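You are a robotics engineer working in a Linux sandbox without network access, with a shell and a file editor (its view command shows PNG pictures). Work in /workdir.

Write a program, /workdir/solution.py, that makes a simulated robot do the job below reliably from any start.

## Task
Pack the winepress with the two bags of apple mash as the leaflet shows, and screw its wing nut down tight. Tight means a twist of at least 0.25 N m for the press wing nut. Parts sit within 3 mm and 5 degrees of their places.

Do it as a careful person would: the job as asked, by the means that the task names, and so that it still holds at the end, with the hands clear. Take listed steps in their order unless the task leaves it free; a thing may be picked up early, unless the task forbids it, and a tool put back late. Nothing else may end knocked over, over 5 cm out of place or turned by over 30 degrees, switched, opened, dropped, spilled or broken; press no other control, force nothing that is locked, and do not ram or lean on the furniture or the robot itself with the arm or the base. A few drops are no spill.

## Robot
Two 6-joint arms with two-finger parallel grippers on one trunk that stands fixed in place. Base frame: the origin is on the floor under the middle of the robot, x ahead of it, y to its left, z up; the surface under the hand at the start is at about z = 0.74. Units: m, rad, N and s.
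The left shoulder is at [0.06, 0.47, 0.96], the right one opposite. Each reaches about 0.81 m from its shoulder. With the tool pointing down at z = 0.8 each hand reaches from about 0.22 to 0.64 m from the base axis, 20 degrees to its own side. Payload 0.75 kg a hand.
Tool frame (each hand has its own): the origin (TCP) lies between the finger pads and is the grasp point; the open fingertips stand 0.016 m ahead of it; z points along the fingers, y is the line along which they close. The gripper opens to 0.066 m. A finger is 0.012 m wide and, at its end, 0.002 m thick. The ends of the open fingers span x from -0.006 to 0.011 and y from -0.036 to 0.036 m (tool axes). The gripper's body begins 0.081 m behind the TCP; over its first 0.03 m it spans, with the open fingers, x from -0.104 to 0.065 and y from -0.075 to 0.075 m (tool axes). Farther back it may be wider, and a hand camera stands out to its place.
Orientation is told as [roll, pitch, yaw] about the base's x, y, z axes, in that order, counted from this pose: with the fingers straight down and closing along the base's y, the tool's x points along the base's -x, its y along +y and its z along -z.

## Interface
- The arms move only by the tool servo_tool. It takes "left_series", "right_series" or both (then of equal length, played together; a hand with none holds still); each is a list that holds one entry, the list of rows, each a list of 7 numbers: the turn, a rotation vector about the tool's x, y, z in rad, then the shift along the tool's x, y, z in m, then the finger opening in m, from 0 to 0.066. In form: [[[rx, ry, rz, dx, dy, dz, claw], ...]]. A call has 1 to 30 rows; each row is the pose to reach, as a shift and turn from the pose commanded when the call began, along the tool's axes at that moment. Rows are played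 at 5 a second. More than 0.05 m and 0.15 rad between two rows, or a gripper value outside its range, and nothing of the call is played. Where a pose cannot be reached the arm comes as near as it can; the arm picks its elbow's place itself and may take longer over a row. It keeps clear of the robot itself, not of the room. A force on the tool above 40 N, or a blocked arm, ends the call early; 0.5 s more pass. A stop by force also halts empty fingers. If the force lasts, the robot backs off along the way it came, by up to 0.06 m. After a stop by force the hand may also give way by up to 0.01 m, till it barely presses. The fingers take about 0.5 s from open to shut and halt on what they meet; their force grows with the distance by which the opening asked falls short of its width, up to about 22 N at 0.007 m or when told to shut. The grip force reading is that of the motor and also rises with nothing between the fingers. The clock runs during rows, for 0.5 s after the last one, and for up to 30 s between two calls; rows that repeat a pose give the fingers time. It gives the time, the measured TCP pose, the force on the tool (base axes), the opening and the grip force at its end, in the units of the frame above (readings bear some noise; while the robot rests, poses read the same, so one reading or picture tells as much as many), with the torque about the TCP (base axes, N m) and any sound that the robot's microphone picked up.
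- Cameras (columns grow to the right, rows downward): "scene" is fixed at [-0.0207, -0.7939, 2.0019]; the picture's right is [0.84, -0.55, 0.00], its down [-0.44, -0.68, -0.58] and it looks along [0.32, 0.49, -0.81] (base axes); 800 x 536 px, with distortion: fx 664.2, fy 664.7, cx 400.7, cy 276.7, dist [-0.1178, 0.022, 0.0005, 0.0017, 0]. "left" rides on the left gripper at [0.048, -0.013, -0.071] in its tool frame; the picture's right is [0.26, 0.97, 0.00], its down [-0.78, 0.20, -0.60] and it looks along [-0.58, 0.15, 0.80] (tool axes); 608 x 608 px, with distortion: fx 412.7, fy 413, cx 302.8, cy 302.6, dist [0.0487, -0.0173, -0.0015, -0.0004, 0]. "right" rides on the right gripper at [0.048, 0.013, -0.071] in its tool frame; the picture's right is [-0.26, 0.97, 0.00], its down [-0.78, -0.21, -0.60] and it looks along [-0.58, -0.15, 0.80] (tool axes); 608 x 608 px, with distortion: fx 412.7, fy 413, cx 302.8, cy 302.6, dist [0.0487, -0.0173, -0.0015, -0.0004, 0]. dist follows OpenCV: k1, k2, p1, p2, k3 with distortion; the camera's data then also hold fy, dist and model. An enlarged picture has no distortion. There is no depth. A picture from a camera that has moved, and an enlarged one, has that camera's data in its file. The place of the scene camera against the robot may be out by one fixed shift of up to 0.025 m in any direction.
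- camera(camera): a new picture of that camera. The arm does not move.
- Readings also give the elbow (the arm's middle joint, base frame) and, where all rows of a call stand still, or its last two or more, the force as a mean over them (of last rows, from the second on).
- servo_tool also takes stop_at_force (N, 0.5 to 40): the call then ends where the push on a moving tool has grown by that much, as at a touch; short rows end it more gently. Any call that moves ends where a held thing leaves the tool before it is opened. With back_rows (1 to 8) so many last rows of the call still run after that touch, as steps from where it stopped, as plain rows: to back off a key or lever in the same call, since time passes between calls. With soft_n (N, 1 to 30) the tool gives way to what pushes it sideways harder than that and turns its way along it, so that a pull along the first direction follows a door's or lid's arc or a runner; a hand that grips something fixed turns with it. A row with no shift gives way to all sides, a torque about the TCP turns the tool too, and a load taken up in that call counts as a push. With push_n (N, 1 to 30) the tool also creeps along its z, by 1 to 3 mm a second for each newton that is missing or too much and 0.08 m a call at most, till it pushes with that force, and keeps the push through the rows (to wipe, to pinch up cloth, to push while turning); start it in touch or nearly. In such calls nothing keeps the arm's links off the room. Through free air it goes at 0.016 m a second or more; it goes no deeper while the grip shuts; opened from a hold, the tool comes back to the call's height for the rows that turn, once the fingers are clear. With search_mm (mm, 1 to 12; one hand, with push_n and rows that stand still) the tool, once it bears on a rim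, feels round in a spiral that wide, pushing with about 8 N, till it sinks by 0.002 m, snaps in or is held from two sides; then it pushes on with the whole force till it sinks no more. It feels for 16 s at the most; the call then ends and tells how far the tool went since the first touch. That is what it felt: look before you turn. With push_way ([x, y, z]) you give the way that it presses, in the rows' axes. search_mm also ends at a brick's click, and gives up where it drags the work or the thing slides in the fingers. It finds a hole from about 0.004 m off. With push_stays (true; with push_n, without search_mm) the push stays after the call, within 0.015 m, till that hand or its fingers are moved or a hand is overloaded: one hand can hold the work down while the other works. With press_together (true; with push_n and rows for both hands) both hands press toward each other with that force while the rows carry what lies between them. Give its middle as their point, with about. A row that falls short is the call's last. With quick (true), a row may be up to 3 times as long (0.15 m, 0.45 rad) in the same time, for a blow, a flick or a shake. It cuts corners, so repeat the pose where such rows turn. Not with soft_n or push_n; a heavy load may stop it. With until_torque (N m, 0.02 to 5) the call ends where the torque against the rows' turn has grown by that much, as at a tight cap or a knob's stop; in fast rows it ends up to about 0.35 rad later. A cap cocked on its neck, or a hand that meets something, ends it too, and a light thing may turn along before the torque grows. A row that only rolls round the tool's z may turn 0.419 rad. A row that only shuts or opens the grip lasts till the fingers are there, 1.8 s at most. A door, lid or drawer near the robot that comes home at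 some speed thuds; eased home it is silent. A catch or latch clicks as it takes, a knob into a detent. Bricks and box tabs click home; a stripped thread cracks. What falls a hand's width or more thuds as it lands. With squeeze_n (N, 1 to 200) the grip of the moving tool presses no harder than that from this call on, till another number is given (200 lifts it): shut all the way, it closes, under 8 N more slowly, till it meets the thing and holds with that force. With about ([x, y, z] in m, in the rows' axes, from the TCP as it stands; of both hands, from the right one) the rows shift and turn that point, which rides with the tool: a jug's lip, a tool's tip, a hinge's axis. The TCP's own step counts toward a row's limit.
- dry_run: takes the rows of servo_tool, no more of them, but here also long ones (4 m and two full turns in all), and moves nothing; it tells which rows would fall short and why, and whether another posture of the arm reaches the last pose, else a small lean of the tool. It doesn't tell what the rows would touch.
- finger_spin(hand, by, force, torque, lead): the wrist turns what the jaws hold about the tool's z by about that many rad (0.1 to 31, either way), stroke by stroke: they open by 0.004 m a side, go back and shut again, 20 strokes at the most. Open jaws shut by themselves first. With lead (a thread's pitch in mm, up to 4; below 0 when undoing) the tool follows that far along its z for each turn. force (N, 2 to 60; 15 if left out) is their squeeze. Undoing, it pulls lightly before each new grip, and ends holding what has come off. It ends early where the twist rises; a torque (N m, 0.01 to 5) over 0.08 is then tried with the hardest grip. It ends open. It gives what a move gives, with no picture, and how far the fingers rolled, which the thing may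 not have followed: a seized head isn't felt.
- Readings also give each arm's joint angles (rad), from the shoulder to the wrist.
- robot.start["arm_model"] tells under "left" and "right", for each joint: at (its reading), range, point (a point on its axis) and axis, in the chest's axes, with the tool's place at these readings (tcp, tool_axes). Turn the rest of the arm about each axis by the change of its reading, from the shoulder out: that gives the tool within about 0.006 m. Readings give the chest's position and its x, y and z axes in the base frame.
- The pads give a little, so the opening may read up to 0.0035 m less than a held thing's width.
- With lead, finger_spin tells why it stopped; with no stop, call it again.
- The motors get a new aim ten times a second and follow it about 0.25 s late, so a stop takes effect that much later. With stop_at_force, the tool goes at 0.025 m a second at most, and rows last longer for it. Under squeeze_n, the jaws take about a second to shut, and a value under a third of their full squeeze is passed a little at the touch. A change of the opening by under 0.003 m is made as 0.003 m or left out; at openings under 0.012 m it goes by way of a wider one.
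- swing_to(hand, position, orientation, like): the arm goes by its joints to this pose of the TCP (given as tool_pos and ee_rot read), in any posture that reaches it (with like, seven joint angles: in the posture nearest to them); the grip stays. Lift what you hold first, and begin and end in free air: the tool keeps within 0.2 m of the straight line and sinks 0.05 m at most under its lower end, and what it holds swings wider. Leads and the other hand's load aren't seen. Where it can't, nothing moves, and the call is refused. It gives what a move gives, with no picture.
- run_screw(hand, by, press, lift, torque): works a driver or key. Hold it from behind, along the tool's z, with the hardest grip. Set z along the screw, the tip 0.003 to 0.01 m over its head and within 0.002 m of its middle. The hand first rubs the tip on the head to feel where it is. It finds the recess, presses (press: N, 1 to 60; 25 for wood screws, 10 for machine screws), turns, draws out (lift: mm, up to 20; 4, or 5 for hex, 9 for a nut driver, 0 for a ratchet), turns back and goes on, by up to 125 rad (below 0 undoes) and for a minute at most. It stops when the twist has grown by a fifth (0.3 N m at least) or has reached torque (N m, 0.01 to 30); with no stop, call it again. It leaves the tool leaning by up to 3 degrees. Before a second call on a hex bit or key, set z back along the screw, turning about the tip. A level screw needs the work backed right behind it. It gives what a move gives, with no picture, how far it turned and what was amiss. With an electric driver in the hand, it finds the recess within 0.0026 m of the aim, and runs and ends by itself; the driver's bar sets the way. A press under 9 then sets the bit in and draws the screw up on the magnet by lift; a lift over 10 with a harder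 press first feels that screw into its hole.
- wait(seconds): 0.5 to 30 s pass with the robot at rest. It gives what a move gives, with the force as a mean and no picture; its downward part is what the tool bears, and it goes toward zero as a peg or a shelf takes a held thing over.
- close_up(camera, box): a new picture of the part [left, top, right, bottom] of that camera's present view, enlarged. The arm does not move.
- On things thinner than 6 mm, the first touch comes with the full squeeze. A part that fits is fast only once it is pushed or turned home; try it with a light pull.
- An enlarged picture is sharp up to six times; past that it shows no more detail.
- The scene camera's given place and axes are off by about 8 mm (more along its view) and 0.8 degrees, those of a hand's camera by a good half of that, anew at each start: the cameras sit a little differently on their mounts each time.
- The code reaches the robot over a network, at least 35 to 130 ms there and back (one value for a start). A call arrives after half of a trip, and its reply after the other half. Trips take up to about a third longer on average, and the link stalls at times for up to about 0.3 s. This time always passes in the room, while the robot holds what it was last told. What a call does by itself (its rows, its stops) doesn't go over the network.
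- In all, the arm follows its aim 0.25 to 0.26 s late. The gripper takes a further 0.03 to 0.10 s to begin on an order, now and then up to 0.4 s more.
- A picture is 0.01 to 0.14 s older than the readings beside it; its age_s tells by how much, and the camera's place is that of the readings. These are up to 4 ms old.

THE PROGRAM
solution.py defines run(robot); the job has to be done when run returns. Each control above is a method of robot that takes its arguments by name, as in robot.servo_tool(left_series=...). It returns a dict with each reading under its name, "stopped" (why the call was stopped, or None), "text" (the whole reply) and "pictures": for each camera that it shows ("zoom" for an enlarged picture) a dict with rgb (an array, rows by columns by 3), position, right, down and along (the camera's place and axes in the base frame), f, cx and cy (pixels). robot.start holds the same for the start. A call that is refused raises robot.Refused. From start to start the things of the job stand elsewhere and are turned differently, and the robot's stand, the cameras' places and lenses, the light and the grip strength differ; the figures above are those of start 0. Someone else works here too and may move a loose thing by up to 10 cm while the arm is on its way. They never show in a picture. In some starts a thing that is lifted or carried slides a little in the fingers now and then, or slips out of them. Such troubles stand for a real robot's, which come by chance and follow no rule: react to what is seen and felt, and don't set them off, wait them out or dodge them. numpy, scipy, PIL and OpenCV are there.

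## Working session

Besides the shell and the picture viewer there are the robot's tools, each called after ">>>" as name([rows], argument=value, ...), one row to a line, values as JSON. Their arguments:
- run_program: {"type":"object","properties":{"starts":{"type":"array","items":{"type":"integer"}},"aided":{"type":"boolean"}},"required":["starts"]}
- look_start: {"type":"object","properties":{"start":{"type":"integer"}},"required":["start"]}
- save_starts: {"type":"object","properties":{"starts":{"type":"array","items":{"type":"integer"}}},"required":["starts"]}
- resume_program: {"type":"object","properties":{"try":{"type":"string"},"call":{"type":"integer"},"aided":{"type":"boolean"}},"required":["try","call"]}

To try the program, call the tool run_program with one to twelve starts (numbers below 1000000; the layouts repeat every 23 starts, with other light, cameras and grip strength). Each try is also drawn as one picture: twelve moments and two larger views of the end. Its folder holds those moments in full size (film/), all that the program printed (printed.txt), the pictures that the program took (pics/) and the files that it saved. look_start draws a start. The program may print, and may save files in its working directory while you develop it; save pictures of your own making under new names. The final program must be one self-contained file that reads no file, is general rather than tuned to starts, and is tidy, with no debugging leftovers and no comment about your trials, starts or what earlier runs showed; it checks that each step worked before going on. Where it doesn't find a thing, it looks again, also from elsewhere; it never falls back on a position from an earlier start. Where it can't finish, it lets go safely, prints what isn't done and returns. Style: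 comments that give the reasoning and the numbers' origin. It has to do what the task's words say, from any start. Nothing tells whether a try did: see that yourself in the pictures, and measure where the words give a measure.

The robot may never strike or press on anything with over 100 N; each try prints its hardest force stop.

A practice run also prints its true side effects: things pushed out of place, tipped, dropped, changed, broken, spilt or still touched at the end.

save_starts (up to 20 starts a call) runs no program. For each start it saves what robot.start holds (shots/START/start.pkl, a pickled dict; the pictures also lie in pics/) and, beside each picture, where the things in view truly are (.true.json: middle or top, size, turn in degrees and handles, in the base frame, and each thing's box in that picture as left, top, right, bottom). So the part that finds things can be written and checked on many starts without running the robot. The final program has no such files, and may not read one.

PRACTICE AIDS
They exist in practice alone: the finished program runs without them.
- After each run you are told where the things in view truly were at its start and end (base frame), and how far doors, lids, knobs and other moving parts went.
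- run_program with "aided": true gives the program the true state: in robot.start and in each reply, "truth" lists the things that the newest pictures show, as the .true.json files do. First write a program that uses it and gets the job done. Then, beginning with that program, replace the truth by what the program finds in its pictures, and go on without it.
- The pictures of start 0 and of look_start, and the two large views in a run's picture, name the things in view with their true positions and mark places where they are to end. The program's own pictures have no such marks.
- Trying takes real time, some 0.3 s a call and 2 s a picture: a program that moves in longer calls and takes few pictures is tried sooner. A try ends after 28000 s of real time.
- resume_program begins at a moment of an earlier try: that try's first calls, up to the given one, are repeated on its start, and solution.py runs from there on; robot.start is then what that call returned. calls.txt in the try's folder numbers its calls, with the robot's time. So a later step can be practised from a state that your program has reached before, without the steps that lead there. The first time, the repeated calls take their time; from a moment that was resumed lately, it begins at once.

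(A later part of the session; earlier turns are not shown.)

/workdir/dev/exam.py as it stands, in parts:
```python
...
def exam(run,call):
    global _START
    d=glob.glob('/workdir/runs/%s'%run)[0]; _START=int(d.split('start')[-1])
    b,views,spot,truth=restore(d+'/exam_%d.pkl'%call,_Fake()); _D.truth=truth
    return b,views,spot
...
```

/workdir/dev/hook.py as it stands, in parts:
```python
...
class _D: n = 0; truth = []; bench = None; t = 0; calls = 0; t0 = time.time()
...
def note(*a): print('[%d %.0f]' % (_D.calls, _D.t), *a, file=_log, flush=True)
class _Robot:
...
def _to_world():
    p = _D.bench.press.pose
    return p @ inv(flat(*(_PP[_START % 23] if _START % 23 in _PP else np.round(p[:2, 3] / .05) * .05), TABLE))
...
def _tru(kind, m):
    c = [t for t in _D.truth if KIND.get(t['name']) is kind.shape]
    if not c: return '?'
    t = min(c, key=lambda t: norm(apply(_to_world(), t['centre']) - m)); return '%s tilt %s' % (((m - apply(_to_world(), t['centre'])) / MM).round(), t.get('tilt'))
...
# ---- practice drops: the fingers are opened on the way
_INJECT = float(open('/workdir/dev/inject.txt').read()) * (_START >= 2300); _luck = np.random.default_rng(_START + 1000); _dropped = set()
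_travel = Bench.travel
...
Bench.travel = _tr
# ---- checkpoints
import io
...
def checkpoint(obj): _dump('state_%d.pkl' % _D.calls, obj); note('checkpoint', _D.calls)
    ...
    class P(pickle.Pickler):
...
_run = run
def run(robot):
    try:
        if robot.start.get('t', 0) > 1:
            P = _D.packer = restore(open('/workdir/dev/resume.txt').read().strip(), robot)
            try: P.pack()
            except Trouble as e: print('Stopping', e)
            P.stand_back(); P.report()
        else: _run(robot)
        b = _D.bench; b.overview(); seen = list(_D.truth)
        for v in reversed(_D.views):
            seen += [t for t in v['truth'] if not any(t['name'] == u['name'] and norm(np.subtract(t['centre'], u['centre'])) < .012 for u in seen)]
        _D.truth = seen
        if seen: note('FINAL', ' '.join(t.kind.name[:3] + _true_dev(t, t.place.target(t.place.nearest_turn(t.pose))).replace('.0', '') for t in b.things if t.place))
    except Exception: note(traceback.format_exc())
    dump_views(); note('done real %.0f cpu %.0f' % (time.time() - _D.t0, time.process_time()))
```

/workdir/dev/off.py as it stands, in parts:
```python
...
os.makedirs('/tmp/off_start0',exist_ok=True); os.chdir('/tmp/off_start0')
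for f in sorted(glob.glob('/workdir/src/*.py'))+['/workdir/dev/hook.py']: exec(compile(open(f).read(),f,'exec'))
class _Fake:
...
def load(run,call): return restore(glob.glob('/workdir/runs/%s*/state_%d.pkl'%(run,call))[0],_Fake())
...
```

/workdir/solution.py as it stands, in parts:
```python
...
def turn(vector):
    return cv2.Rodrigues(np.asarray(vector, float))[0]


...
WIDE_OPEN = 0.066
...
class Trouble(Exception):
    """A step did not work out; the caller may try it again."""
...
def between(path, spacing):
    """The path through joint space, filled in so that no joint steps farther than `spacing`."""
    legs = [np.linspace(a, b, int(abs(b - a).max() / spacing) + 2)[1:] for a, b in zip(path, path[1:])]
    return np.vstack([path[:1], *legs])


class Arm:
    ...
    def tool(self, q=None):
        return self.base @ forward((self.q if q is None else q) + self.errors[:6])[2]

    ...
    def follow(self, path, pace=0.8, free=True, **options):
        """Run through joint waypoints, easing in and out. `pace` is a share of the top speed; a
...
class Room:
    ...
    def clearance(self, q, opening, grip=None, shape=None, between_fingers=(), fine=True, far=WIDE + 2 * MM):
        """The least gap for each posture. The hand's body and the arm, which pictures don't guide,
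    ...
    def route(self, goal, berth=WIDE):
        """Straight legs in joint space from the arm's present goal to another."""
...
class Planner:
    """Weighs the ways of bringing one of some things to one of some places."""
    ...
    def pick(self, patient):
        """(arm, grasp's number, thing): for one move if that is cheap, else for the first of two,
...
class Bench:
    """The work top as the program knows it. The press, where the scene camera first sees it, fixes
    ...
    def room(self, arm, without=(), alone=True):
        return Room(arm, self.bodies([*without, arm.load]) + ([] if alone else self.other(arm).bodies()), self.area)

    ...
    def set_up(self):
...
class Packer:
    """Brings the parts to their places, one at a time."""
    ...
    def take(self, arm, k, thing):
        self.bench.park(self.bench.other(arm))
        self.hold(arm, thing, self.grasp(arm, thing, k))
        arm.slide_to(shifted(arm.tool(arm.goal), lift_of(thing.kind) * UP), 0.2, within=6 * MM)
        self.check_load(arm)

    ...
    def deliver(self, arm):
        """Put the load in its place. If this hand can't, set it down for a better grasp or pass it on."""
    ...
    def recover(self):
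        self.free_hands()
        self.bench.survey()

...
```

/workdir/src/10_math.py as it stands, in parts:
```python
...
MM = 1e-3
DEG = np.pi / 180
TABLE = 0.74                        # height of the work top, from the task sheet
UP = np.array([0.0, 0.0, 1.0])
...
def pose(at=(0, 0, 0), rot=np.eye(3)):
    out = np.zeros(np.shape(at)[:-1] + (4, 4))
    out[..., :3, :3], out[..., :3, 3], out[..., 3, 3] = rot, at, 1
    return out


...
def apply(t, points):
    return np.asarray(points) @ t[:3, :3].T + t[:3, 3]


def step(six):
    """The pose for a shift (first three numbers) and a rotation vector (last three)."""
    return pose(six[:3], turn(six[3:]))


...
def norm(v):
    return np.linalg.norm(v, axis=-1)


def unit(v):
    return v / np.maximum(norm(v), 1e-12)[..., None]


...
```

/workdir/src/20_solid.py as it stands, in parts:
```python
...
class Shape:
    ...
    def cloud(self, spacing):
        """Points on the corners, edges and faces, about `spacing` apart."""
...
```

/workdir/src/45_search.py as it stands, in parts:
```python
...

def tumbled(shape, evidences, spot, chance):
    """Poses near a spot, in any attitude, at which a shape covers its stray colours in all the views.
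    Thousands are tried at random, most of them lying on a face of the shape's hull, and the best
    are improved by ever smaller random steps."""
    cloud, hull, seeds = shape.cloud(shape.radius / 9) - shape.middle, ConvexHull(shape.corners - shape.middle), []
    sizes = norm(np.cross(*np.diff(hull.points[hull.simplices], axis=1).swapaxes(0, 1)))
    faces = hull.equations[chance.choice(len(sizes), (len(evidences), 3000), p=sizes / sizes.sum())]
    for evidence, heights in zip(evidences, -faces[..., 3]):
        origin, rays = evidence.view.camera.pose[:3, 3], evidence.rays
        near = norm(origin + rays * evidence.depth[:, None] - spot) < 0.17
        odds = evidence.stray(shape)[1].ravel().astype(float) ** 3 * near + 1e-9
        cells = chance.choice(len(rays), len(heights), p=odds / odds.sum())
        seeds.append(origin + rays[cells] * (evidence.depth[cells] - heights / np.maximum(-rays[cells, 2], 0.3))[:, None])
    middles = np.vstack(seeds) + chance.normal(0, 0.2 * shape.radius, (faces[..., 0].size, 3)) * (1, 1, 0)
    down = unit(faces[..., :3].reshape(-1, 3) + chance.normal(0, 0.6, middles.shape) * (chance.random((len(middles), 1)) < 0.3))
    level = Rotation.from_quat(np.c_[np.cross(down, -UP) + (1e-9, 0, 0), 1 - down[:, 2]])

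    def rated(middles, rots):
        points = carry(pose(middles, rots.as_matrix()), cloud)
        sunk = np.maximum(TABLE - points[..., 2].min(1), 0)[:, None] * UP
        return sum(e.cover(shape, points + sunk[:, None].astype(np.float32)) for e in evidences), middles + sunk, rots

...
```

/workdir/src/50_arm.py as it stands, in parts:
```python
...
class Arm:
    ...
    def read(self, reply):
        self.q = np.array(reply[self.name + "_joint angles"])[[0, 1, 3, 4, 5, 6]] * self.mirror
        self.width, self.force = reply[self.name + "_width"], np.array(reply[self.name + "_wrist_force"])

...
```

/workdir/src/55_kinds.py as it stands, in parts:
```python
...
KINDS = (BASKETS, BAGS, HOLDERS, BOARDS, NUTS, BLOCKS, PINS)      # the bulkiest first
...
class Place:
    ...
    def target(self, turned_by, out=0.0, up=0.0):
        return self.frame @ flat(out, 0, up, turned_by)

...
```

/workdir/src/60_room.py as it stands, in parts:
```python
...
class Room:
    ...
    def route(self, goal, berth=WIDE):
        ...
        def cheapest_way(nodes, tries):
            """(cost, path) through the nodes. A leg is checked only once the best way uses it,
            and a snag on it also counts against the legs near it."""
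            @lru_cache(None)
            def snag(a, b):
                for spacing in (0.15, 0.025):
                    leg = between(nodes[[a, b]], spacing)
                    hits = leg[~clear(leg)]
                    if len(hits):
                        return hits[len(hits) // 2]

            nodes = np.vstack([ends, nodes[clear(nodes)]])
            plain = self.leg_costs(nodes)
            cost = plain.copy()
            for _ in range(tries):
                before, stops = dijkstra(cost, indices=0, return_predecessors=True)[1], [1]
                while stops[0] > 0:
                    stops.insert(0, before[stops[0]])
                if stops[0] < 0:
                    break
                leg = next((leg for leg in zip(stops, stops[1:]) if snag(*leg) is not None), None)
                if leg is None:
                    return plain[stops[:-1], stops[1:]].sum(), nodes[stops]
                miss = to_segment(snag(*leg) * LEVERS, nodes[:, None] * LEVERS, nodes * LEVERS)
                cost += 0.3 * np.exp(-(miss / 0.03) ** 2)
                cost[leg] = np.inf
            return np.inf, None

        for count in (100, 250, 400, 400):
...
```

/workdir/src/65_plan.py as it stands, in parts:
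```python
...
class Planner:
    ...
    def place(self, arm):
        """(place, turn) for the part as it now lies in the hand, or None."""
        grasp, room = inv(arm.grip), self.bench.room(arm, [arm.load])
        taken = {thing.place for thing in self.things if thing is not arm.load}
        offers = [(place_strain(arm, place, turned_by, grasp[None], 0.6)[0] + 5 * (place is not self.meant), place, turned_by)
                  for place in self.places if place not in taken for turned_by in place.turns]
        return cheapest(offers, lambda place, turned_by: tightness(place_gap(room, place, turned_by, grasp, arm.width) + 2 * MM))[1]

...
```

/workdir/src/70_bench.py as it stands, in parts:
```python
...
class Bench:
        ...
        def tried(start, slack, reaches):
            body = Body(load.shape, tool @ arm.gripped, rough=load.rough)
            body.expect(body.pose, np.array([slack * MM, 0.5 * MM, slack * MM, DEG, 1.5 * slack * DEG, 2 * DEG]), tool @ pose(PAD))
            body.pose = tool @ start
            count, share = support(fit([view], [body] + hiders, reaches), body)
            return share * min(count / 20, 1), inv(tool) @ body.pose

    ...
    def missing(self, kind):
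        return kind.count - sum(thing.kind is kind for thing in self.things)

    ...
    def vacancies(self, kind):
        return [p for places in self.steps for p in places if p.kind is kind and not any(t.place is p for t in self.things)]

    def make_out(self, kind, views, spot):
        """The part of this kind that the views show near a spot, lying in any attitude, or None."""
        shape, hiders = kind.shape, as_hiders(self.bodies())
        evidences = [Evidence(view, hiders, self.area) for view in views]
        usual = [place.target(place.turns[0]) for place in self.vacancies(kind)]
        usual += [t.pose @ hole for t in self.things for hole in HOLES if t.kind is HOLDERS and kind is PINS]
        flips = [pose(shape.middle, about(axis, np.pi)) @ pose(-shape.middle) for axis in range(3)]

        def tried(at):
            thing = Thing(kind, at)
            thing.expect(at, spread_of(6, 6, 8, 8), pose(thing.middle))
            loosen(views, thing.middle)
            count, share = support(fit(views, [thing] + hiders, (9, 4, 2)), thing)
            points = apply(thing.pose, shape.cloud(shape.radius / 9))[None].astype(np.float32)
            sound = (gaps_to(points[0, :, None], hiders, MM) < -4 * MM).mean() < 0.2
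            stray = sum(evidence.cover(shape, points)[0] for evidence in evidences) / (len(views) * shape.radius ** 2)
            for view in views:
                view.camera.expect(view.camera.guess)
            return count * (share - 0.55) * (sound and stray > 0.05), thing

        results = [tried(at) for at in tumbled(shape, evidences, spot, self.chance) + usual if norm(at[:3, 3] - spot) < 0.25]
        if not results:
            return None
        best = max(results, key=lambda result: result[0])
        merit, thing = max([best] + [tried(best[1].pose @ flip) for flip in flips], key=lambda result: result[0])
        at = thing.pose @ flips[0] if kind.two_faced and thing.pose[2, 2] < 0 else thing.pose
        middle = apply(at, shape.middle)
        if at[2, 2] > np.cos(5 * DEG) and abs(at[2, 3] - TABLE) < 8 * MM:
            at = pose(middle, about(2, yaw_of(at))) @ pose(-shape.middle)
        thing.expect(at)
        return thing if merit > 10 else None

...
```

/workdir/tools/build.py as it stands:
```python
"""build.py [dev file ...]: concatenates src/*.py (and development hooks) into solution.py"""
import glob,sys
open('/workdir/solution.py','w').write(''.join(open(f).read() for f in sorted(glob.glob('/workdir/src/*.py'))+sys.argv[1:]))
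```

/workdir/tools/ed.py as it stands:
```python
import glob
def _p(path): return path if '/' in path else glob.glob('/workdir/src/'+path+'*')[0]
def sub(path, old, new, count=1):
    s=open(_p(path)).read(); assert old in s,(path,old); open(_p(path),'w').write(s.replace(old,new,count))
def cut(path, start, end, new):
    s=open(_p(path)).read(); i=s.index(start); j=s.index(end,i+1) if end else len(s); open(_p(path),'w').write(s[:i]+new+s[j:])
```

View /tmp/m2.jpg

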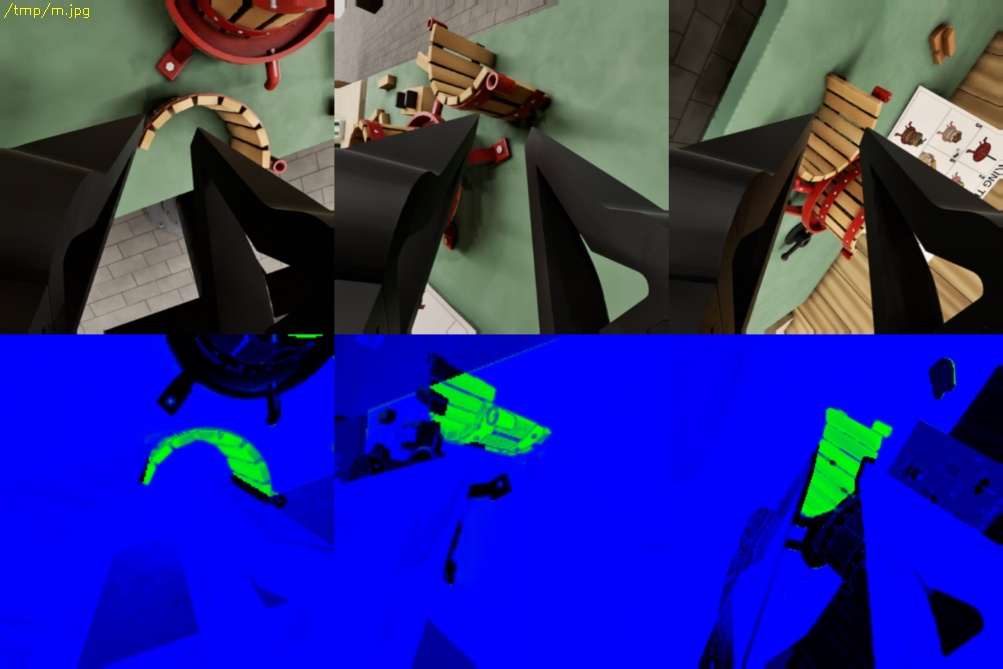

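```bash
cd /workdir; cat > /tmp/e.py <<'E'
import sys; sys.path.insert(0,'/workdir/tools')
from ed import *
sub('45','''def tumbled(''','''@lru_cache
def hull_faces(shape):
    """The faces that a shape can lie on: their outward normals, distances from its middle and shares of the area."""
    hull = ConvexHull(shape.corners - shape.middle)
    first, face = np.unique(hull.equations.round(4) + 0.0, axis=0, return_index=True, return_inverse=True)[1:]
    sizes = np.bincount(face.ravel(), norm(np.cross(*np.diff(hull.points[hull.simplices], axis=1).swapaxes(0, 1))))
    return hull.equations[first, :3], -hull.equations[first, 3], sizes / sizes.sum()


def tipping(down):
    """The least rotations that make these directions point down."""
    return Rotation.from_quat(np.concatenate([np.cross(down, -UP) + (1e-9, 0, 0), 1 - down[..., 2:]], -1))


def settled(shape, at):
    """A pose that is nearly that of lying on the table, made exactly so."""
    normals, heights, shares = hull_faces(shape)
    face = (np.log(shares) + 50 * normals @ -at[2, :3]).argmax()
    if normals[face] @ -at[2, :3] < np.cos(20 * DEG) or apply(at, shape.corners)[:, 2].min() > TABLE + 12 * MM:
        return at
    rot = tipping(at[:3, :3] @ normals[face]).as_matrix() @ at[:3, :3]
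    return pose((*apply(at, shape.middle)[:2], TABLE + heights[face]), rot) @ pose(-shape.middle)


def tumbled(''')
cut('45','''    cloud, hull, seeds =''','''        origin, rays = evidence.view''','''    cloud, (normals, depths, shares), seeds = shape.cloud(shape.radius / 9) - shape.middle, hull_faces(shape), []
    faces = chance.choice(len(shares), (len(evidences), 3000), p=shares)
    for evidence, heights in zip(evidences, depths[faces]):
''')
cut('45','''    middles = np.vstack(seeds) +''','''    def rated''','''    middles = np.vstack(seeds) + chance.normal(0, 0.2 * shape.radius, (faces.size, 3)) * (1, 1, 0)
    level = tipping(unit(normals[faces.ravel()] + chance.normal(0, 0.6, middles.shape) * (chance.random((faces.size, 1)) < 0.3)))

''')
cut('70','''        results = [tried(at) for at in tumbled''','''        at = thing.pose @ flips[0]''','''        starts = [settled(shape, at) for at in tumbled(shape, evidences, spot, self.chance)] + usual
        merit, thing = max((tried(at) for at in starts), key=lambda result: result[0])
        # The best may still be the wrong way round, or caught on a neighbouring edge.
        jolts = [step(self.chance.normal(0, (0.08 * shape.radius,) * 3 + (0.08, 0.08, 0.2))) for _ in range(10)]
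        for change in flips + jolts:
            merit, thing = max((merit, thing), tried(settled(shape, thing.pose @ change)), key=lambda result: result[0])
''')
sub('70',"        usual = [place.target(place.turns[0]) for place in self.vacancies(kind)]\n","        usual = [place.target(place.turns[0]) for place in self.vacancies(kind)]\n")
sub('70',"self.chance)] + usual\n","self.chance)]\n        starts += [at for at in usual if norm(at[:3, 3] - spot) < 0.2]\n")
sub('70',"return count * (share - 0.55) * (sound and stray > 0.05), thing","return count * (share - 0.4) * (1 if sound and stray > 0.05 else 0.01), thing, count * (share - 0.6) > 8 and sound and stray > 0.05")
s=open('/workdir/src/70_bench.py').read()
s=s.replace("merit, thing = max((tried(at) for at in starts)","best = max((tried(at) for at in starts)").replace("merit, thing = max((merit, thing), tried(settled(shape, thing.pose @ change))","best = max(best, tried(settled(shape, best[1].pose @ change))")
s=s.replace("        at = thing.pose @ flips[0] if","        _, thing, plain = best\n        at = thing.pose @ flips[0] if").replace("return thing if merit > 10 else None","return thing if plain else None")
open('/workdir/src/70_bench.py','w').write(s)
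E
python3 /tmp/e.py; sed -n '/def make_out/,/# -- at the start/p' src/70_bench.py; cat > dev/exam_all.py <<'E'
# rerun make_out on every saved examination that had something missing
exec(open('/workdir/dev/exam.py').read()); note=lambda *a:None
def one(f):
    run,call=f.split('/')[-2],int(f.split('_')[-1][:-4]); b,views,spot=exam(run,call); out=[]
    for kind in KINDS:
        for _ in range(b.missing(kind)):
            T=[t for t in _D.truth if KIND.get(t['name']) is kind.shape and all(norm(apply(_to_world(),t['centre'])-o.middle)>.02 for o in b.things if o.kind is kind)]
            near=['%.0f t%s z%.0f'%(norm(apply(_to_world(),t['centre'])-spot)/MM,t.get('tilt'),(t['foot_top_z'][0]-TABLE)/MM) for t in T]
            t0=time.time(); t=b.make_out(kind,views,spot)
            out.append('%s[true dist %s] -> %s %.0fs'%(kind.name[:4],near,t and '%s up%s'%(_tru(kind,t.middle),t.pose[2,:3]),time.time()-t0))
            if not t: break
            b.things.append(t)
    return out and '%s %d '%(run[-9:],call)+'; '.join(out)
if __name__=='__main__':
    import multiprocessing as mp
    fs=sorted(sum((glob.glob('/workdir/runs/%s*/exam_*.pkl'%a) for a in sys.argv[1:]),[]),key=lambda f:(f.split('exam_')[0],int(f.split('_')[-1][:-4])))
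    with mp.Pool(2) as pool:
        for r in pool.imap(one,fs[:int(os.environ.get('N',999))]):
            if r: print(r,flush=True)
E
python3 dev/exam_all.py 020_start9 020_start1 020_start2318 020_start2307 2>&1 | head -60
```

```text
    def make_out(self, kind, views, spot):
        """The part of this kind that the views show near a spot, lying in any attitude, or None."""
        shape, hiders = kind.shape, as_hiders(self.bodies())
        evidences = [Evidence(view, hiders, self.area) for view in views]
        usual = [place.target(place.turns[0]) for place in self.vacancies(kind)]
        usual += [t.pose @ hole for t in self.things for hole in HOLES if t.kind is HOLDERS and kind is PINS]
        flips = [pose(shape.middle, about(axis, np.pi)) @ pose(-shape.middle) for axis in range(3)]

        def tried(at):
            thing = Thing(kind, at)
            thing.expect(at, spread_of(6, 6, 8, 8), pose(thing.middle))
            loosen(views, thing.middle)
            count, share = support(fit(views, [thing] + hiders, (9, 4, 2)), thing)
            points = apply(thing.pose, shape.cloud(shape.radius / 9))[None].astype(np.float32)
            sound = (gaps_to(points[0, :, None], hiders, MM) < -4 * MM).mean() < 0.2
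            stray = sum(evidence.cover(shape, points)[0] for evidence in evidences) / (len(views) * shape.radius ** 2)
            for view in views:
                view.camera.expect(view.camera.guess)
            return count * (share - 0.4) * (1 if sound and stray > 0.05 else 0.01), thing, count * (share - 0.6) > 8 and sound and stray > 0.05

        starts = [settled(shape, at) for at in tumbled(shape, evidences, spot, self.chance)]
        starts += [at for at in usual if norm(at[:3, 3] - spot) < 0.2]
        best = max((tried(at) for at in starts), key=lambda result: result[0])
        # The best may still be the wrong way round, or caught on a neighbouring edge.
        jolts = [step(self.chance.normal(0, (0.08 * shape.radius,) * 3 + (0.08, 0.08, 0.2))) for _ in range(10)]
        for change in flips + jolts:
            best = max(best, tried(settled(shape, best[1].pose @ change)), key=lambda result: result[0])
        _, thing, plain = best
        at = thing.pose @ flips[0] if kind.two_faced and thing.pose[2, 2] < 0 else thing.pose
        middle = apply(at, shape.middle)
        if at[2, 2] > np.cos(5 * DEG) and abs(at[2, 3] - TABLE) < 8 * MM:
            at = pose(middle, about(2, yaw_of(at))) @ pose(-shape.middle)
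        thing.expect(at)
        return thing if plain else None

    # -- at the start
0_start14 566 bloc[true dist ['1 t0 z0']] -> [-1. -1. -1.] tilt 0 up[0. 0. 1.] 2s
0_start16 436 pin[true dist ['11 t90 z0']] -> [ 2.  1. -2.] tilt 90 up[-0.15  0.99 -0.01] 3s
0_start16 443 pin[true dist ['149 t90 z0']] -> [ 1. -0. -0.] tilt 90 up[ 0. -1. -0.] 3s
0_start16 539 boar[true dist ['174 t0 z0']] -> [-0. -0. -2.] tilt 0 up[0. 0. 1.] 4s
0_start16 546 boar[true dist ['1 t0 z0']] -> [1. 1. 0.] tilt 0 up[0. 0. 1.] 3s
0_start17 63 bask[true dist ['42 t0 z0']] -> [0. 1. 1.] tilt 0 up[0. 0. 1.] 3s
0_start17 647 bloc[true dist ['10 t0 z0', '140 t0 z0']] -> [0. 1. 0.] tilt 0 up[0. 0. 1.] 2s; bloc[true dist ['140 t0 z0']] -> [1. 1. 0.] tilt 0 up[0. 0. 1.] 2s
start2307 145 bag[true dist ['204 t90 z0']] -> [ 4. -7. 27.] tilt 90 up[1.   0.06 0.01] 4s
start2318 79 bask[true dist ['69 t0 z0']] -> [-15. -62.   1.] tilt 0 up[0. 0. 1.] 4s
start2318 119 bask[true dist ['216 t0 z0']] -> None 4s; bag[true dist ['198 t0 z0']] -> None 4s
start2318 129 bask[true dist ['40 t0 z0']] -> [ 1. -1.  3.] tilt 0 up[0. 0. 1.] 4s; bag[true dist ['274 t0 z0']] -> None 4s
start2318 136 bag[true dist ['31 t0 z0']] -> [2. 2. 0.] tilt 0 up[0. 0. 1.] 4s
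start2318 383 bask[true dist ['173 t90 z-16']] -> None 5s
start2318 392 bask[true dist ['3 t90 z-16']] -> None 4s
start2318 615 pin[true dist ['11 t90 z0']] -> [-0.  1. -0.] tilt 90 up[-0.    1.   -0.01] 3s
20_start9 280 bask[true dist ['44 t0 z0']] -> [ 1. -0.  1.] tilt 0 up[0. 0. 1.] 4s
20_start9 286 bask[true dist ['176 t0 z0']] -> None 3s
20_start9 297 bask[true dist ['294 t0 z0']] -> None 2s
20_start9 308 bask[true dist ['213 t0 z0']] -> None 3s
20_start9 315 bask[true dist ['100 t0 z0']] -> [0. 1. 0.] tilt 0 up[0. 0. 1.] 4s
20_start9 323 bask[true dist ['227 t0 z0']] -> None 4s
20_start9 332 bask[true dist ['300 t0 z0']] -> None 3s
20_start9 347 bask[true dist ['44 t0 z0']] -> [1. 0. 0.] tilt 0 up[0. 0. 1.] 3s
```

```bash
cd /workdir; cat > /tmp/e.py <<'E'
import sys; sys.path.insert(0,'/workdir/tools')
from ed import *
cut('dev/hook.py',"_INJECT = ","# ---- checkpoints",'''_INJECT = float(open('/workdir/dev/inject.txt').read()) * (2300 <= _START < 4600); _luck = np.random.default_rng(_START + 1000); _dropped = set()
_travel = Bench.travel
def _drop(b, arm, goal):
    arm.fix = np.eye(4); path = between([arm.goal, *b.room(arm, alone=False).route(goal)], 0.02); path = path[1:int(len(path) * _luck.uniform(.15, .85)) + 4]
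    if len(path) > 6: arm.follow(path[:-5], .35)
    t = arm.tool(arm.goal); low = apply(t @ arm.grip, arm.load.shape.corners)[:, 2].min() - TABLE
    for _ in range(5 if _luck.random() < .6 else 0):
        line = arm.line(pose(t[:3, 3], turn(_luck.normal(0, .2, 3)) @ t[:3, :3]))
        if line is not None and b.room(arm).clearance(line, arm.width, arm.grip, arm.load.shape).min() > .008: arm.follow(line[1:], .5); break
    note('INJECT', arm.load.kind.name, arm.tool()[:3, 3], 'above table %.0f' % (low / MM))
    arm.opening = min(arm.width + .004 + .008 * _luck.random(), WIDE_OPEN); arm.follow(path[-5:] - path[-6:][0] + arm.goal, .35)
    arm.anchored = False; raise Trouble('practice drop')
def _tr(b, arm, goal, *a):
    key = sum(t.place is not None for t in b.things)
    if arm.load and getattr(_D, 'drop_now', False): _D.drop_now = False; _drop(b, arm, goal)
    if arm.load and key not in _dropped:
        _dropped.add(key)
        if _luck.random() < _INJECT: _drop(b, arm, goal)
    _travel(b, arm, goal, *a)
Bench.travel = _tr
def drop_all(robot):
    b = Bench(robot); b.set_up(); P = Packer(b)
    for places in [b.steps[k] for k in (6, 4, 2, 3, 0, 1)]:
        for thing in [t for t in b.things if t.kind is places[0].kind][:2]:
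            try:
                if thing not in b.things: continue
                P.planner = Planner(b, [thing], places); offer = P.planner.pick(False)
                if offer is None: continue
                P.take(*offer); _D.drop_now = True; P.deliver(offer[0])
            except Trouble:
                _D.drop_now = False
                for _ in range(2):
                    try: P.recover(); break
                    except Trouble: pass
    checkpoint(P)
''')
sub('dev/hook.py',"        else: _run(robot)","        elif _START >= 4600: drop_all(robot)\n        else: _run(robot)")
E
python3 /tmp/e.py; python3 tools/build.py dev/hook.py; python3 -c "
import ast;ast.parse(open('solution.py').read())"
```

```text
(no output)
```

>>> run_program(starts=[100,102,103,104,4601,4604,4607,4613], aided=true)

```text
start 100: the program ran to its end; ended at 1991 s after 1340 calls; force stops 0; side effects: none; picture: runs/021_start100/film.png
truly, at the start (base frame, m): apple mash bag middle [0.461, 0.085, 0.774], turned 71.0 degrees; basket half middle [0.625, 0.012, 0.785], turned 105.0 degrees; locking pin middle [0.375, -0.301, 0.768], turned -102.0 degrees; press board middle [0.353, 0.212, 0.755], turned -91.0 degrees; press block middle [0.294, -0.379, 0.751], turned -87.0 degrees; press block middle [0.378, -0.549, 0.751], turned -116.0 degrees; apple mash bag middle [0.378, -0.225, 0.774], turned -11.0 degrees; basket half middle [0.63, -0.568, 0.785], turned -166.0 degrees; locking pin middle [0.364, -0.352, 0.768], turned -102.0 degrees; press board middle [0.577, 0.275, 0.755], turned 109.0 degrees; press block middle [0.412, -0.448, 0.751], turned 154.0 degrees; press block middle [0.639, -0.31, 0.751], turned 49.0 degrees; press wing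 nut middle [0.468, -0.334, 0.757], turned 90.0 degrees; pin holder middle [0.37, -0.327, 0.755], turned -102.0 degrees
truly, at the end (base frame, m): apple mash bag middle [0.471, -0.152, 0.838], turned 87.0 degrees; basket half middle [0.464, -0.15, 0.841], turned 91.0 degrees; locking pin middle [0.501, -0.225, 0.884], turned -90.0 degrees; press board middle [0.472, -0.15, 0.887], turned 90.0 degrees; press block middle [0.472, -0.149, 0.935], turned 89.0 degrees; press block middle [0.527, -0.151, 0.935], turned -92.0 degrees; apple mash bag middle [0.532, -0.15, 0.838], turned -90.0 degrees; basket half middle [0.536, -0.149, 0.841], turned -90.0 degrees; locking pin middle [0.499, -0.074, 0.884], turned 91.0 degrees; press board middle [0.529, -0.151, 0.887], turned -90.0 degrees; press block middle [0.5, -0.179, 0.913], turned -1.0 degrees; press block middle [0.502, -0.123, 0.913], turned -1.0 degrees; press wing nut middle [0.5, -0.15, 0.963], turned 44.0 degrees
Trying again: the right arm was stopped: stopped in row 8 (right hand): the held thing left the tool; the commanded pose is now the measured one.
The wing nut is tight, at about 0.43 N m.

start 102: the program ran to its end; ended at 1935 s after 1256 calls; force stops 0; side effects: none; picture: runs/021_start102/film.png
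truly, at the start (base frame, m): apple mash bag middle [0.308, -0.018, 0.774], turned -134.0 degrees; basket half middle [0.603, 0.026, 0.785], turned -88.0 degrees; locking pin middle [0.36, -0.329, 0.768], turned -121.0 degrees; press board middle [0.327, 0.204, 0.755], turned -131.0 degrees; press block middle [0.417, -0.472, 0.751], turned 3.0 degrees; press block middle [0.379, -0.538, 0.751], turned 23.0 degrees; apple mash bag middle [0.462, 0.156, 0.774], turned 132.0 degrees; basket half middle [0.579, -0.236, 0.785], turned 93.0 degrees; locking pin middle [0.333, -0.373, 0.768], turned -121.0 degrees; press board middle [0.555, 0.276, 0.755], turned 28.0 degrees; press block middle [0.558, -0.473, 0.751], turned 27.0 degrees; press block middle [0.318, -0.221, 0.751], turned 77.0 degrees; press wing nut middle [0.456, -0.309, 0.757], turned -81.0 degrees; pin holder middle [0.346, -0.351, 0.755], turned -121.0 degrees
truly, at the end (base frame, m): apple mash bag middle [0.48, -0.103, 0.838], turned -88.0 degrees; basket half middle [0.487, -0.101, 0.841], turned -90.0 degrees; locking pin middle [0.451, -0.025, 0.884], turned 89.0 degrees; press board middle [0.422, -0.1, 0.887], turned 90.0 degrees; press block middle [0.45, -0.072, 0.913], turned 179.0 degrees; press block middle [0.449, -0.128, 0.913], turned 178.0 degrees; apple mash bag middle [0.419, -0.101, 0.838], turned 90.0 degrees; basket half middle [0.416, -0.101, 0.841], turned 90.0 degrees; locking pin middle [0.451, -0.176, 0.884], turned 89.0 degrees; press board middle [0.477, -0.1, 0.887], turned -91.0 degrees; press block middle [0.422, -0.096, 0.935], turned 87.0 degrees; press block middle [0.477, -0.101, 0.935], turned 89.0 degrees; press wing nut middle [0.45, -0.1, 0.963], turned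 28.0 degrees; pin holder middle [0.346, -0.351, 0.755], turned -121.0 degrees
Trying again: the left arm can't reach there.
Trying again: the board is not seen in its place.
Not done: a block is not in its place.
The wing nut is tight, at about 0.40 N m.

start 103: the program ran to its end; ended at 1630 s after 1081 calls; force stops 0; side effects: none; picture: runs/021_start103/film.png
truly, at the start (base frame, m): apple mash bag middle [0.304, -0.085, 0.774], turned 136.0 degrees; basket half middle [0.547, -0.022, 0.785], turned 57.0 degrees; locking pin middle [0.297, -0.331, 0.768], turned -82.0 degrees; press board middle [0.581, 0.219, 0.755], turned 167.0 degrees; press block middle [0.291, -0.542, 0.751], turned 96.0 degrees; press block middle [0.582, -0.467, 0.751], turned -24.0 degrees; apple mash bag middle [0.571, 0.112, 0.774], turned 4.0 degrees; basket half middle [0.626, -0.245, 0.785], turned 90.0 degrees; locking pin middle [0.305, -0.383, 0.768], turned -82.0 degrees; press board middle [0.444, 0.262, 0.755], turned 97.0 degrees; press block middle [0.558, -0.387, 0.751], turned 38.0 degrees; press block middle [0.421, -0.528, 0.751], turned -123.0 degrees; press wing nut middle [0.415, -0.348, 0.757], turned -97.0 degrees; pin holder middle [0.301, -0.357, 0.755], turned -82.0 degrees
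truly, at the end (base frame, m): apple mash bag middle [0.481, -0.151, 0.838], turned -90.0 degrees; basket half middle [0.485, -0.15, 0.841], turned -90.0 degrees; locking pin middle [0.45, -0.225, 0.884], turned -90.0 degrees; press board middle [0.479, -0.149, 0.887], turned -91.0 degrees; press block middle [0.451, -0.122, 0.913], turned 0.0 degrees; press block middle [0.422, -0.15, 0.935], turned 90.0 degrees; apple mash bag middle [0.42, -0.149, 0.838], turned 90.0 degrees; basket half middle [0.415, -0.15, 0.841], turned 90.0 degrees; locking pin middle [0.45, -0.074, 0.884], turned 89.0 degrees; press board middle [0.422, -0.149, 0.887], turned 91.0 degrees; press block middle [0.478, -0.15, 0.935], turned 90.0 degrees; press block middle [0.45, -0.177, 0.913], turned 0.0 degrees; press wing nut middle [0.45, -0.15, 0.963], turned 64.0 degrees; pin holder middle [0.301, -0.357, 0.755], turned -82.0 degrees
The wing nut is tight, at about 0.45 N m.

start 104: the program ran to its end; ended at 2139 s after 1291 calls; force stops 0; side effects: none; picture: runs/021_start104/film.png
truly, at the start (base frame, m): apple mash bag middle [0.381, 0.069, 0.774], turned 90.0 degrees; basket half middle [0.675, 0.107, 0.785], turned -5.0 degrees; locking pin middle [0.357, -0.266, 0.768], turned -73.0 degrees; press board middle [0.394, 0.287, 0.755], turned -131.0 degrees; press block middle [0.512, -0.443, 0.751], turned -7.0 degrees; press block middle [0.471, -0.311, 0.751], turned 164.0 degrees; apple mash bag middle [0.494, 0.059, 0.774], turned -30.0 degrees; basket half middle [0.597, -0.186, 0.785], turned 69.0 degrees; locking pin middle [0.372, -0.316, 0.768], turned -73.0 degrees; press board middle [0.637, 0.208, 0.755], turned 24.0 degrees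; press block middle [0.548, -0.53, 0.751], turned -150.0 degrees; press block middle [0.582, -0.336, 0.751], turned -140.0 degrees; press wing nut middle [0.364, -0.098, 0.757], turned 78.0 degrees; pin holder middle [0.365, -0.291, 0.755], turned -73.0 degrees
truly, at the end (base frame, m): apple mash bag middle [0.47, -0.099, 0.838], turned 90.0 degrees; basket half middle [0.54, -0.101, 0.841], turned -93.0 degrees; locking pin middle [0.501, -0.174, 0.884], turned 88.0 degrees; press board middle [0.472, -0.099, 0.887], turned 90.0 degrees; press block middle [0.473, -0.098, 0.935], turned -91.0 degrees; press block middle [0.499, -0.127, 0.913], turned 0.0 degrees; apple mash bag middle [0.53, -0.099, 0.838], turned -88.0 degrees; basket half middle [0.461, -0.1, 0.841], turned 95.0 degrees; locking pin middle [0.5, -0.026, 0.884], turned 89.0 degrees; press board middle [0.529, -0.101, 0.887], turned -90.0 degrees; press block middle [0.501, -0.072, 0.913], turned 180.0 degrees; press block middle [0.528, -0.101, 0.935], turned -92.0 degrees; press wing nut middle [0.5, -0.1, 0.963], turned 27.0 degrees
Trying again: the board is not where it was.
Not done: a basket half is not in its place.
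Not done: a basket half is not in its place.
The wing nut is tight, at about 0.41 N m.

start 4601: the program ran to its end; ended at 1186 s after 559 calls; force stops 0; side effects: none; picture: runs/021_start4601/film.png
truly, at the start (base frame, m): apple mash bag middle [0.346, 0.088, 0.774], turned 105.0 degrees; basket half middle [0.637, 0.295, 0.785], turned 75.0 degrees; locking pin middle [0.321, -0.141, 0.768], turned -74.0 degrees; press board middle [0.337, 0.264, 0.755], turned -51.0 degrees; press block middle [0.313, -0.429, 0.751], turned -124.0 degrees; press block middle [0.586, -0.325, 0.751], turned -85.0 degrees; apple mash bag middle [0.54, 0.122, 0.774], turned -48.0 degrees; basket half middle [0.597, -0.14, 0.785], turned 73.0 degrees; locking pin middle [0.335, -0.191, 0.768], turned -74.0 degrees; press board middle [0.462, 0.316, 0.755], turned -68.0 degrees; press block middle [0.47, -0.283, 0.751], turned -1.0 degrees; press block middle [0.506, -0.381, 0.751], turned 98.0 degrees; press wing nut middle [0.452, -0.201, 0.757], turned 20.0 degrees; pin holder middle [0.328, -0.166, 0.755], turned -74.0 degrees
truly, at the end (base frame, m): apple mash bag middle [0.361, 0.047, 0.766], turned 74.0 degrees; basket half middle [0.451, 0.125, 0.784], turned -47.0 degrees; locking pin middle [0.396, -0.238, 0.744], turned -90.0 degrees; press board middle [0.447, 0.064, 0.771], turned -136.0 degrees; press block middle [0.351, -0.292, 0.752], turned -67.0 degrees; press block middle [0.596, -0.344, 0.751], turned -87.0 degrees; apple mash bag middle [0.601, 0.047, 0.762], turned 8.0 degrees; basket half middle [0.574, -0.227, 0.773], turned 127.0 degrees; locking pin middle [0.391, -0.193, 0.744], turned 24.0 degrees; press board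 middle [0.427, 0.157, 0.757], turned -142.0 degrees; press block middle [0.484, -0.259, 0.751], turned 18.0 degrees; press block middle [0.506, -0.381, 0.751], turned 98.0 degrees; press wing nut middle [0.478, -0.189, 0.757], turned -4.0 degrees; pin holder middle [0.329, -0.166, 0.755], turned -73.0 degrees

start 4604: the program ran to its end; ended at 1619 s after 698 calls; force stops 0; side effects: none; picture: runs/021_start4604/film.png
truly, at the start (base frame, m): apple mash bag middle [0.337, 0.039, 0.774], turned 159.0 degrees; basket half middle [0.589, -0.053, 0.785], turned -66.0 degrees; locking pin middle [0.331, -0.259, 0.768], turned -107.0 degrees; press board middle [0.545, 0.103, 0.755], turned -23.0 degrees; press block middle [0.51, -0.582, 0.751], turned 40.0 degrees; press block middle [0.647, -0.42, 0.751], turned -102.0 degrees; apple mash bag middle [0.287, 0.211, 0.774], turned -90.0 degrees; basket half middle [0.55, -0.395, 0.785], turned 90.0 degrees; locking pin middle [0.316, -0.308, 0.768], turned -107.0 degrees; press board middle [0.568, 0.245, 0.755], turned 71.0 degrees; press block middle [0.376, -0.544, 0.751], turned -84.0 degrees; press block middle [0.307, -0.468, 0.751], turned 53.0 degrees; press wing nut middle [0.459, -0.325, 0.757], turned 79.0 degrees; pin holder middle [0.323, -0.284, 0.755], turned -107.0 degrees
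truly, at the end (base frame, m): apple mash bag middle [0.362, -0.031, 0.765], turned 21.0 degrees; basket half middle [0.612, -0.207, 0.771], turned -120.0 degrees; locking pin middle [0.369, -0.174, 0.744], turned 171.0 degrees; press board middle [0.301, -0.081, 0.755], turned -13.0 degrees; press block middle [0.441, -0.45, 0.751], turned -171.0 degrees; press block middle [0.647, -0.42, 0.751], turned -102.0 degrees; apple mash bag middle [0.309, 0.181, 0.774], turned -84.0 degrees; basket half middle [0.456, -0.142, 0.853], turned 129.0 degrees; locking pin middle [0.541, -0.279, 0.762], turned -99.0 degrees; press board middle [0.481, 0.106, 0.755], turned 86.0 degrees; press block middle [0.376, -0.544, 0.751], turned -84.0 degrees; press block middle [0.347, -0.355, 0.752], turned 70.0 degrees; press wing nut middle [0.412, -0.37, 0.757], turned 108.0 degrees; pin holder middle [0.322, -0.284, 0.755], turned -108.0 degrees; leaflet middle [0.793, -0.118, 0.873], turned -92.0 degrees

start 4607: the program ran to its end; ended at 2771 s after 1046 calls; force stops 0; side effects: cider half was dropped, not set down; cider half was dropped, not set down; cider board was dropped, not set down; picture: runs/021_start4607/film.png
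truly, at the start (base frame, m): apple mash bag middle [0.316, -0.009, 0.774], turned 1.0 degrees; basket half middle [0.571, 0.132, 0.785], turned 164.0 degrees; locking pin middle [0.315, -0.27, 0.768], turned -113.0 degrees; press board middle [0.413, 0.328, 0.755], turned -90.0 degrees; press block middle [0.335, -0.614, 0.751], turned -105.0 degrees; press block middle [0.538, -0.604, 0.751], turned -43.0 degrees; apple mash bag middle [0.393, 0.055, 0.774], turned 180.0 degrees; basket half middle [0.575, -0.293, 0.785], turned 41.0 degrees; locking pin middle [0.295, -0.318, 0.768], turned -113.0 degrees; press board middle [0.343, 0.167, 0.755], turned 143.0 degrees; press block middle [0.297, -0.476, 0.751], turned 157.0 degrees; press block middle [0.597, -0.505, 0.751], turned 139.0 degrees; press wing nut middle [0.429, -0.354, 0.757], turned -85.0 degrees; pin holder middle [0.305, -0.294, 0.755], turned -113.0 degrees
truly, at the end (base frame, m): apple mash bag middle [0.316, -0.009, 0.774], turned 1.0 degrees; basket half middle [0.487, -0.008, 0.771], turned 164.0 degrees; locking pin middle [0.307, -0.27, 0.768], turned -108.0 degrees; press board middle [0.405, -0.17, 0.819], turned 88.0 degrees; press block middle [0.335, -0.614, 0.751], turned -105.0 degrees; press block middle [0.538, -0.604, 0.751], turned -43.0 degrees; apple mash bag middle [0.392, 0.055, 0.774], turned 180.0 degrees; basket half middle [0.373, -0.265, 0.788], turned 155.0 degrees; locking pin middle [0.374, -0.282, 0.744], turned -78.0 degrees; press board middle [0.309, 0.167, 0.755], turned 96.0 degrees; press block middle [0.51, -0.392, 0.751], turned -9.0 degrees; press block middle [0.419, -0.007, 0.751], turned 89.0 degrees; press wing nut middle [0.399, -0.36, 0.757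], turned -43.0 degrees; pin holder middle [0.3, -0.294, 0.755], turned -109.0 degrees; leaflet middle [0.785, -0.158, 0.873], turned -94.0 degrees

start 4613: the program ran to its end; ended at 1149 s after 559 calls; force stops 0; side effects: none; picture: runs/021_start4613/film.png
truly, at the start (base frame, m): apple mash bag middle [0.342, 0.001, 0.774], turned 103.0 degrees; basket half middle [0.623, 0.059, 0.785], turned -125.0 degrees; locking pin middle [0.331, -0.208, 0.768], turned -77.0 degrees; press board middle [0.356, 0.249, 0.755], turned 113.0 degrees; press block middle [0.409, -0.333, 0.751], turned 172.0 degrees; press block middle [0.655, -0.449, 0.751], turned -27.0 degrees; apple mash bag middle [0.481, 0.093, 0.774], turned -126.0 degrees; basket half middle [0.652, -0.279, 0.785], turned 77.0 degrees; locking pin middle [0.342, -0.259, 0.768], turned -77.0 degrees; press board middle [0.555, 0.218, 0.755], turned 177.0 degrees; press block middle [0.376, -0.508, 0.751], turned 173.0 degrees; press block middle [0.464, -0.408, 0.751], turned 153.0 degrees; press wing nut middle [0.528, -0.236, 0.757], turned 88.0 degrees; pin holder middle [0.337, -0.234, 0.755], turned -77.0 degrees
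truly, at the end (base frame, m): apple mash bag middle [0.358, -0.006, 0.774], turned 117.0 degrees; basket half middle [0.677, 0.077, 0.772], turned -121.0 degrees; locking pin middle [0.418, -0.126, 0.762], turned -8.0 degrees; press board middle [0.415, 0.083, 0.755], turned 66.0 degrees; press block middle [0.409, -0.333, 0.751], turned 172.0 degrees; press block middle [0.57, -0.206, 0.769], turned 12.0 degrees; apple mash bag middle [0.543, -0.096, 0.829], turned -87.0 degrees; basket half middle [0.51, -0.306, 0.776], turned 81.0 degrees; locking pin middle [0.386, -0.136, 0.756], turned 37.0 degrees; press board middle [0.586, 0.156, 0.755], turned -172.0 degrees; press block middle [0.376, -0.508, 0.751], turned 173.0 degrees; press block middle [0.51, -0.424, 0.751], turned -66.0 degrees; press wing nut middle [0.517, -0.214, 0.757], turned 53.0 degrees; pin holder middle [0.336, -0.233, 0.755], turned -77.0 degrees
```

```bash
cd /workdir && ls && wc -l src/* && ls runs | tail -20
```

```text
bak
dev
pics
runs
shots
solution.py
src
start0
tools
v
    86 src/10_math.py
   103 src/20_solid.py
    86 src/25_parts.py
    96 src/35_view.py
   210 src/40_fit.py
   178 src/45_search.py
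   231 src/50_arm.py
   113 src/55_kinds.py
   167 src/60_room.py
   206 src/65_plan.py
   403 src/70_bench.py
   118 src/75_crank.py
   344 src/80_job.py
  2341 total
019_start3
019_start4
019_start5
019_start6
020_start14
020_start16
020_start17
020_start2302
020_start2307
020_start2310
020_start2318
020_start9
021_start100
021_start102
021_start103
021_start104
021_start4601
021_start4604
021_start4607
021_start4613
```

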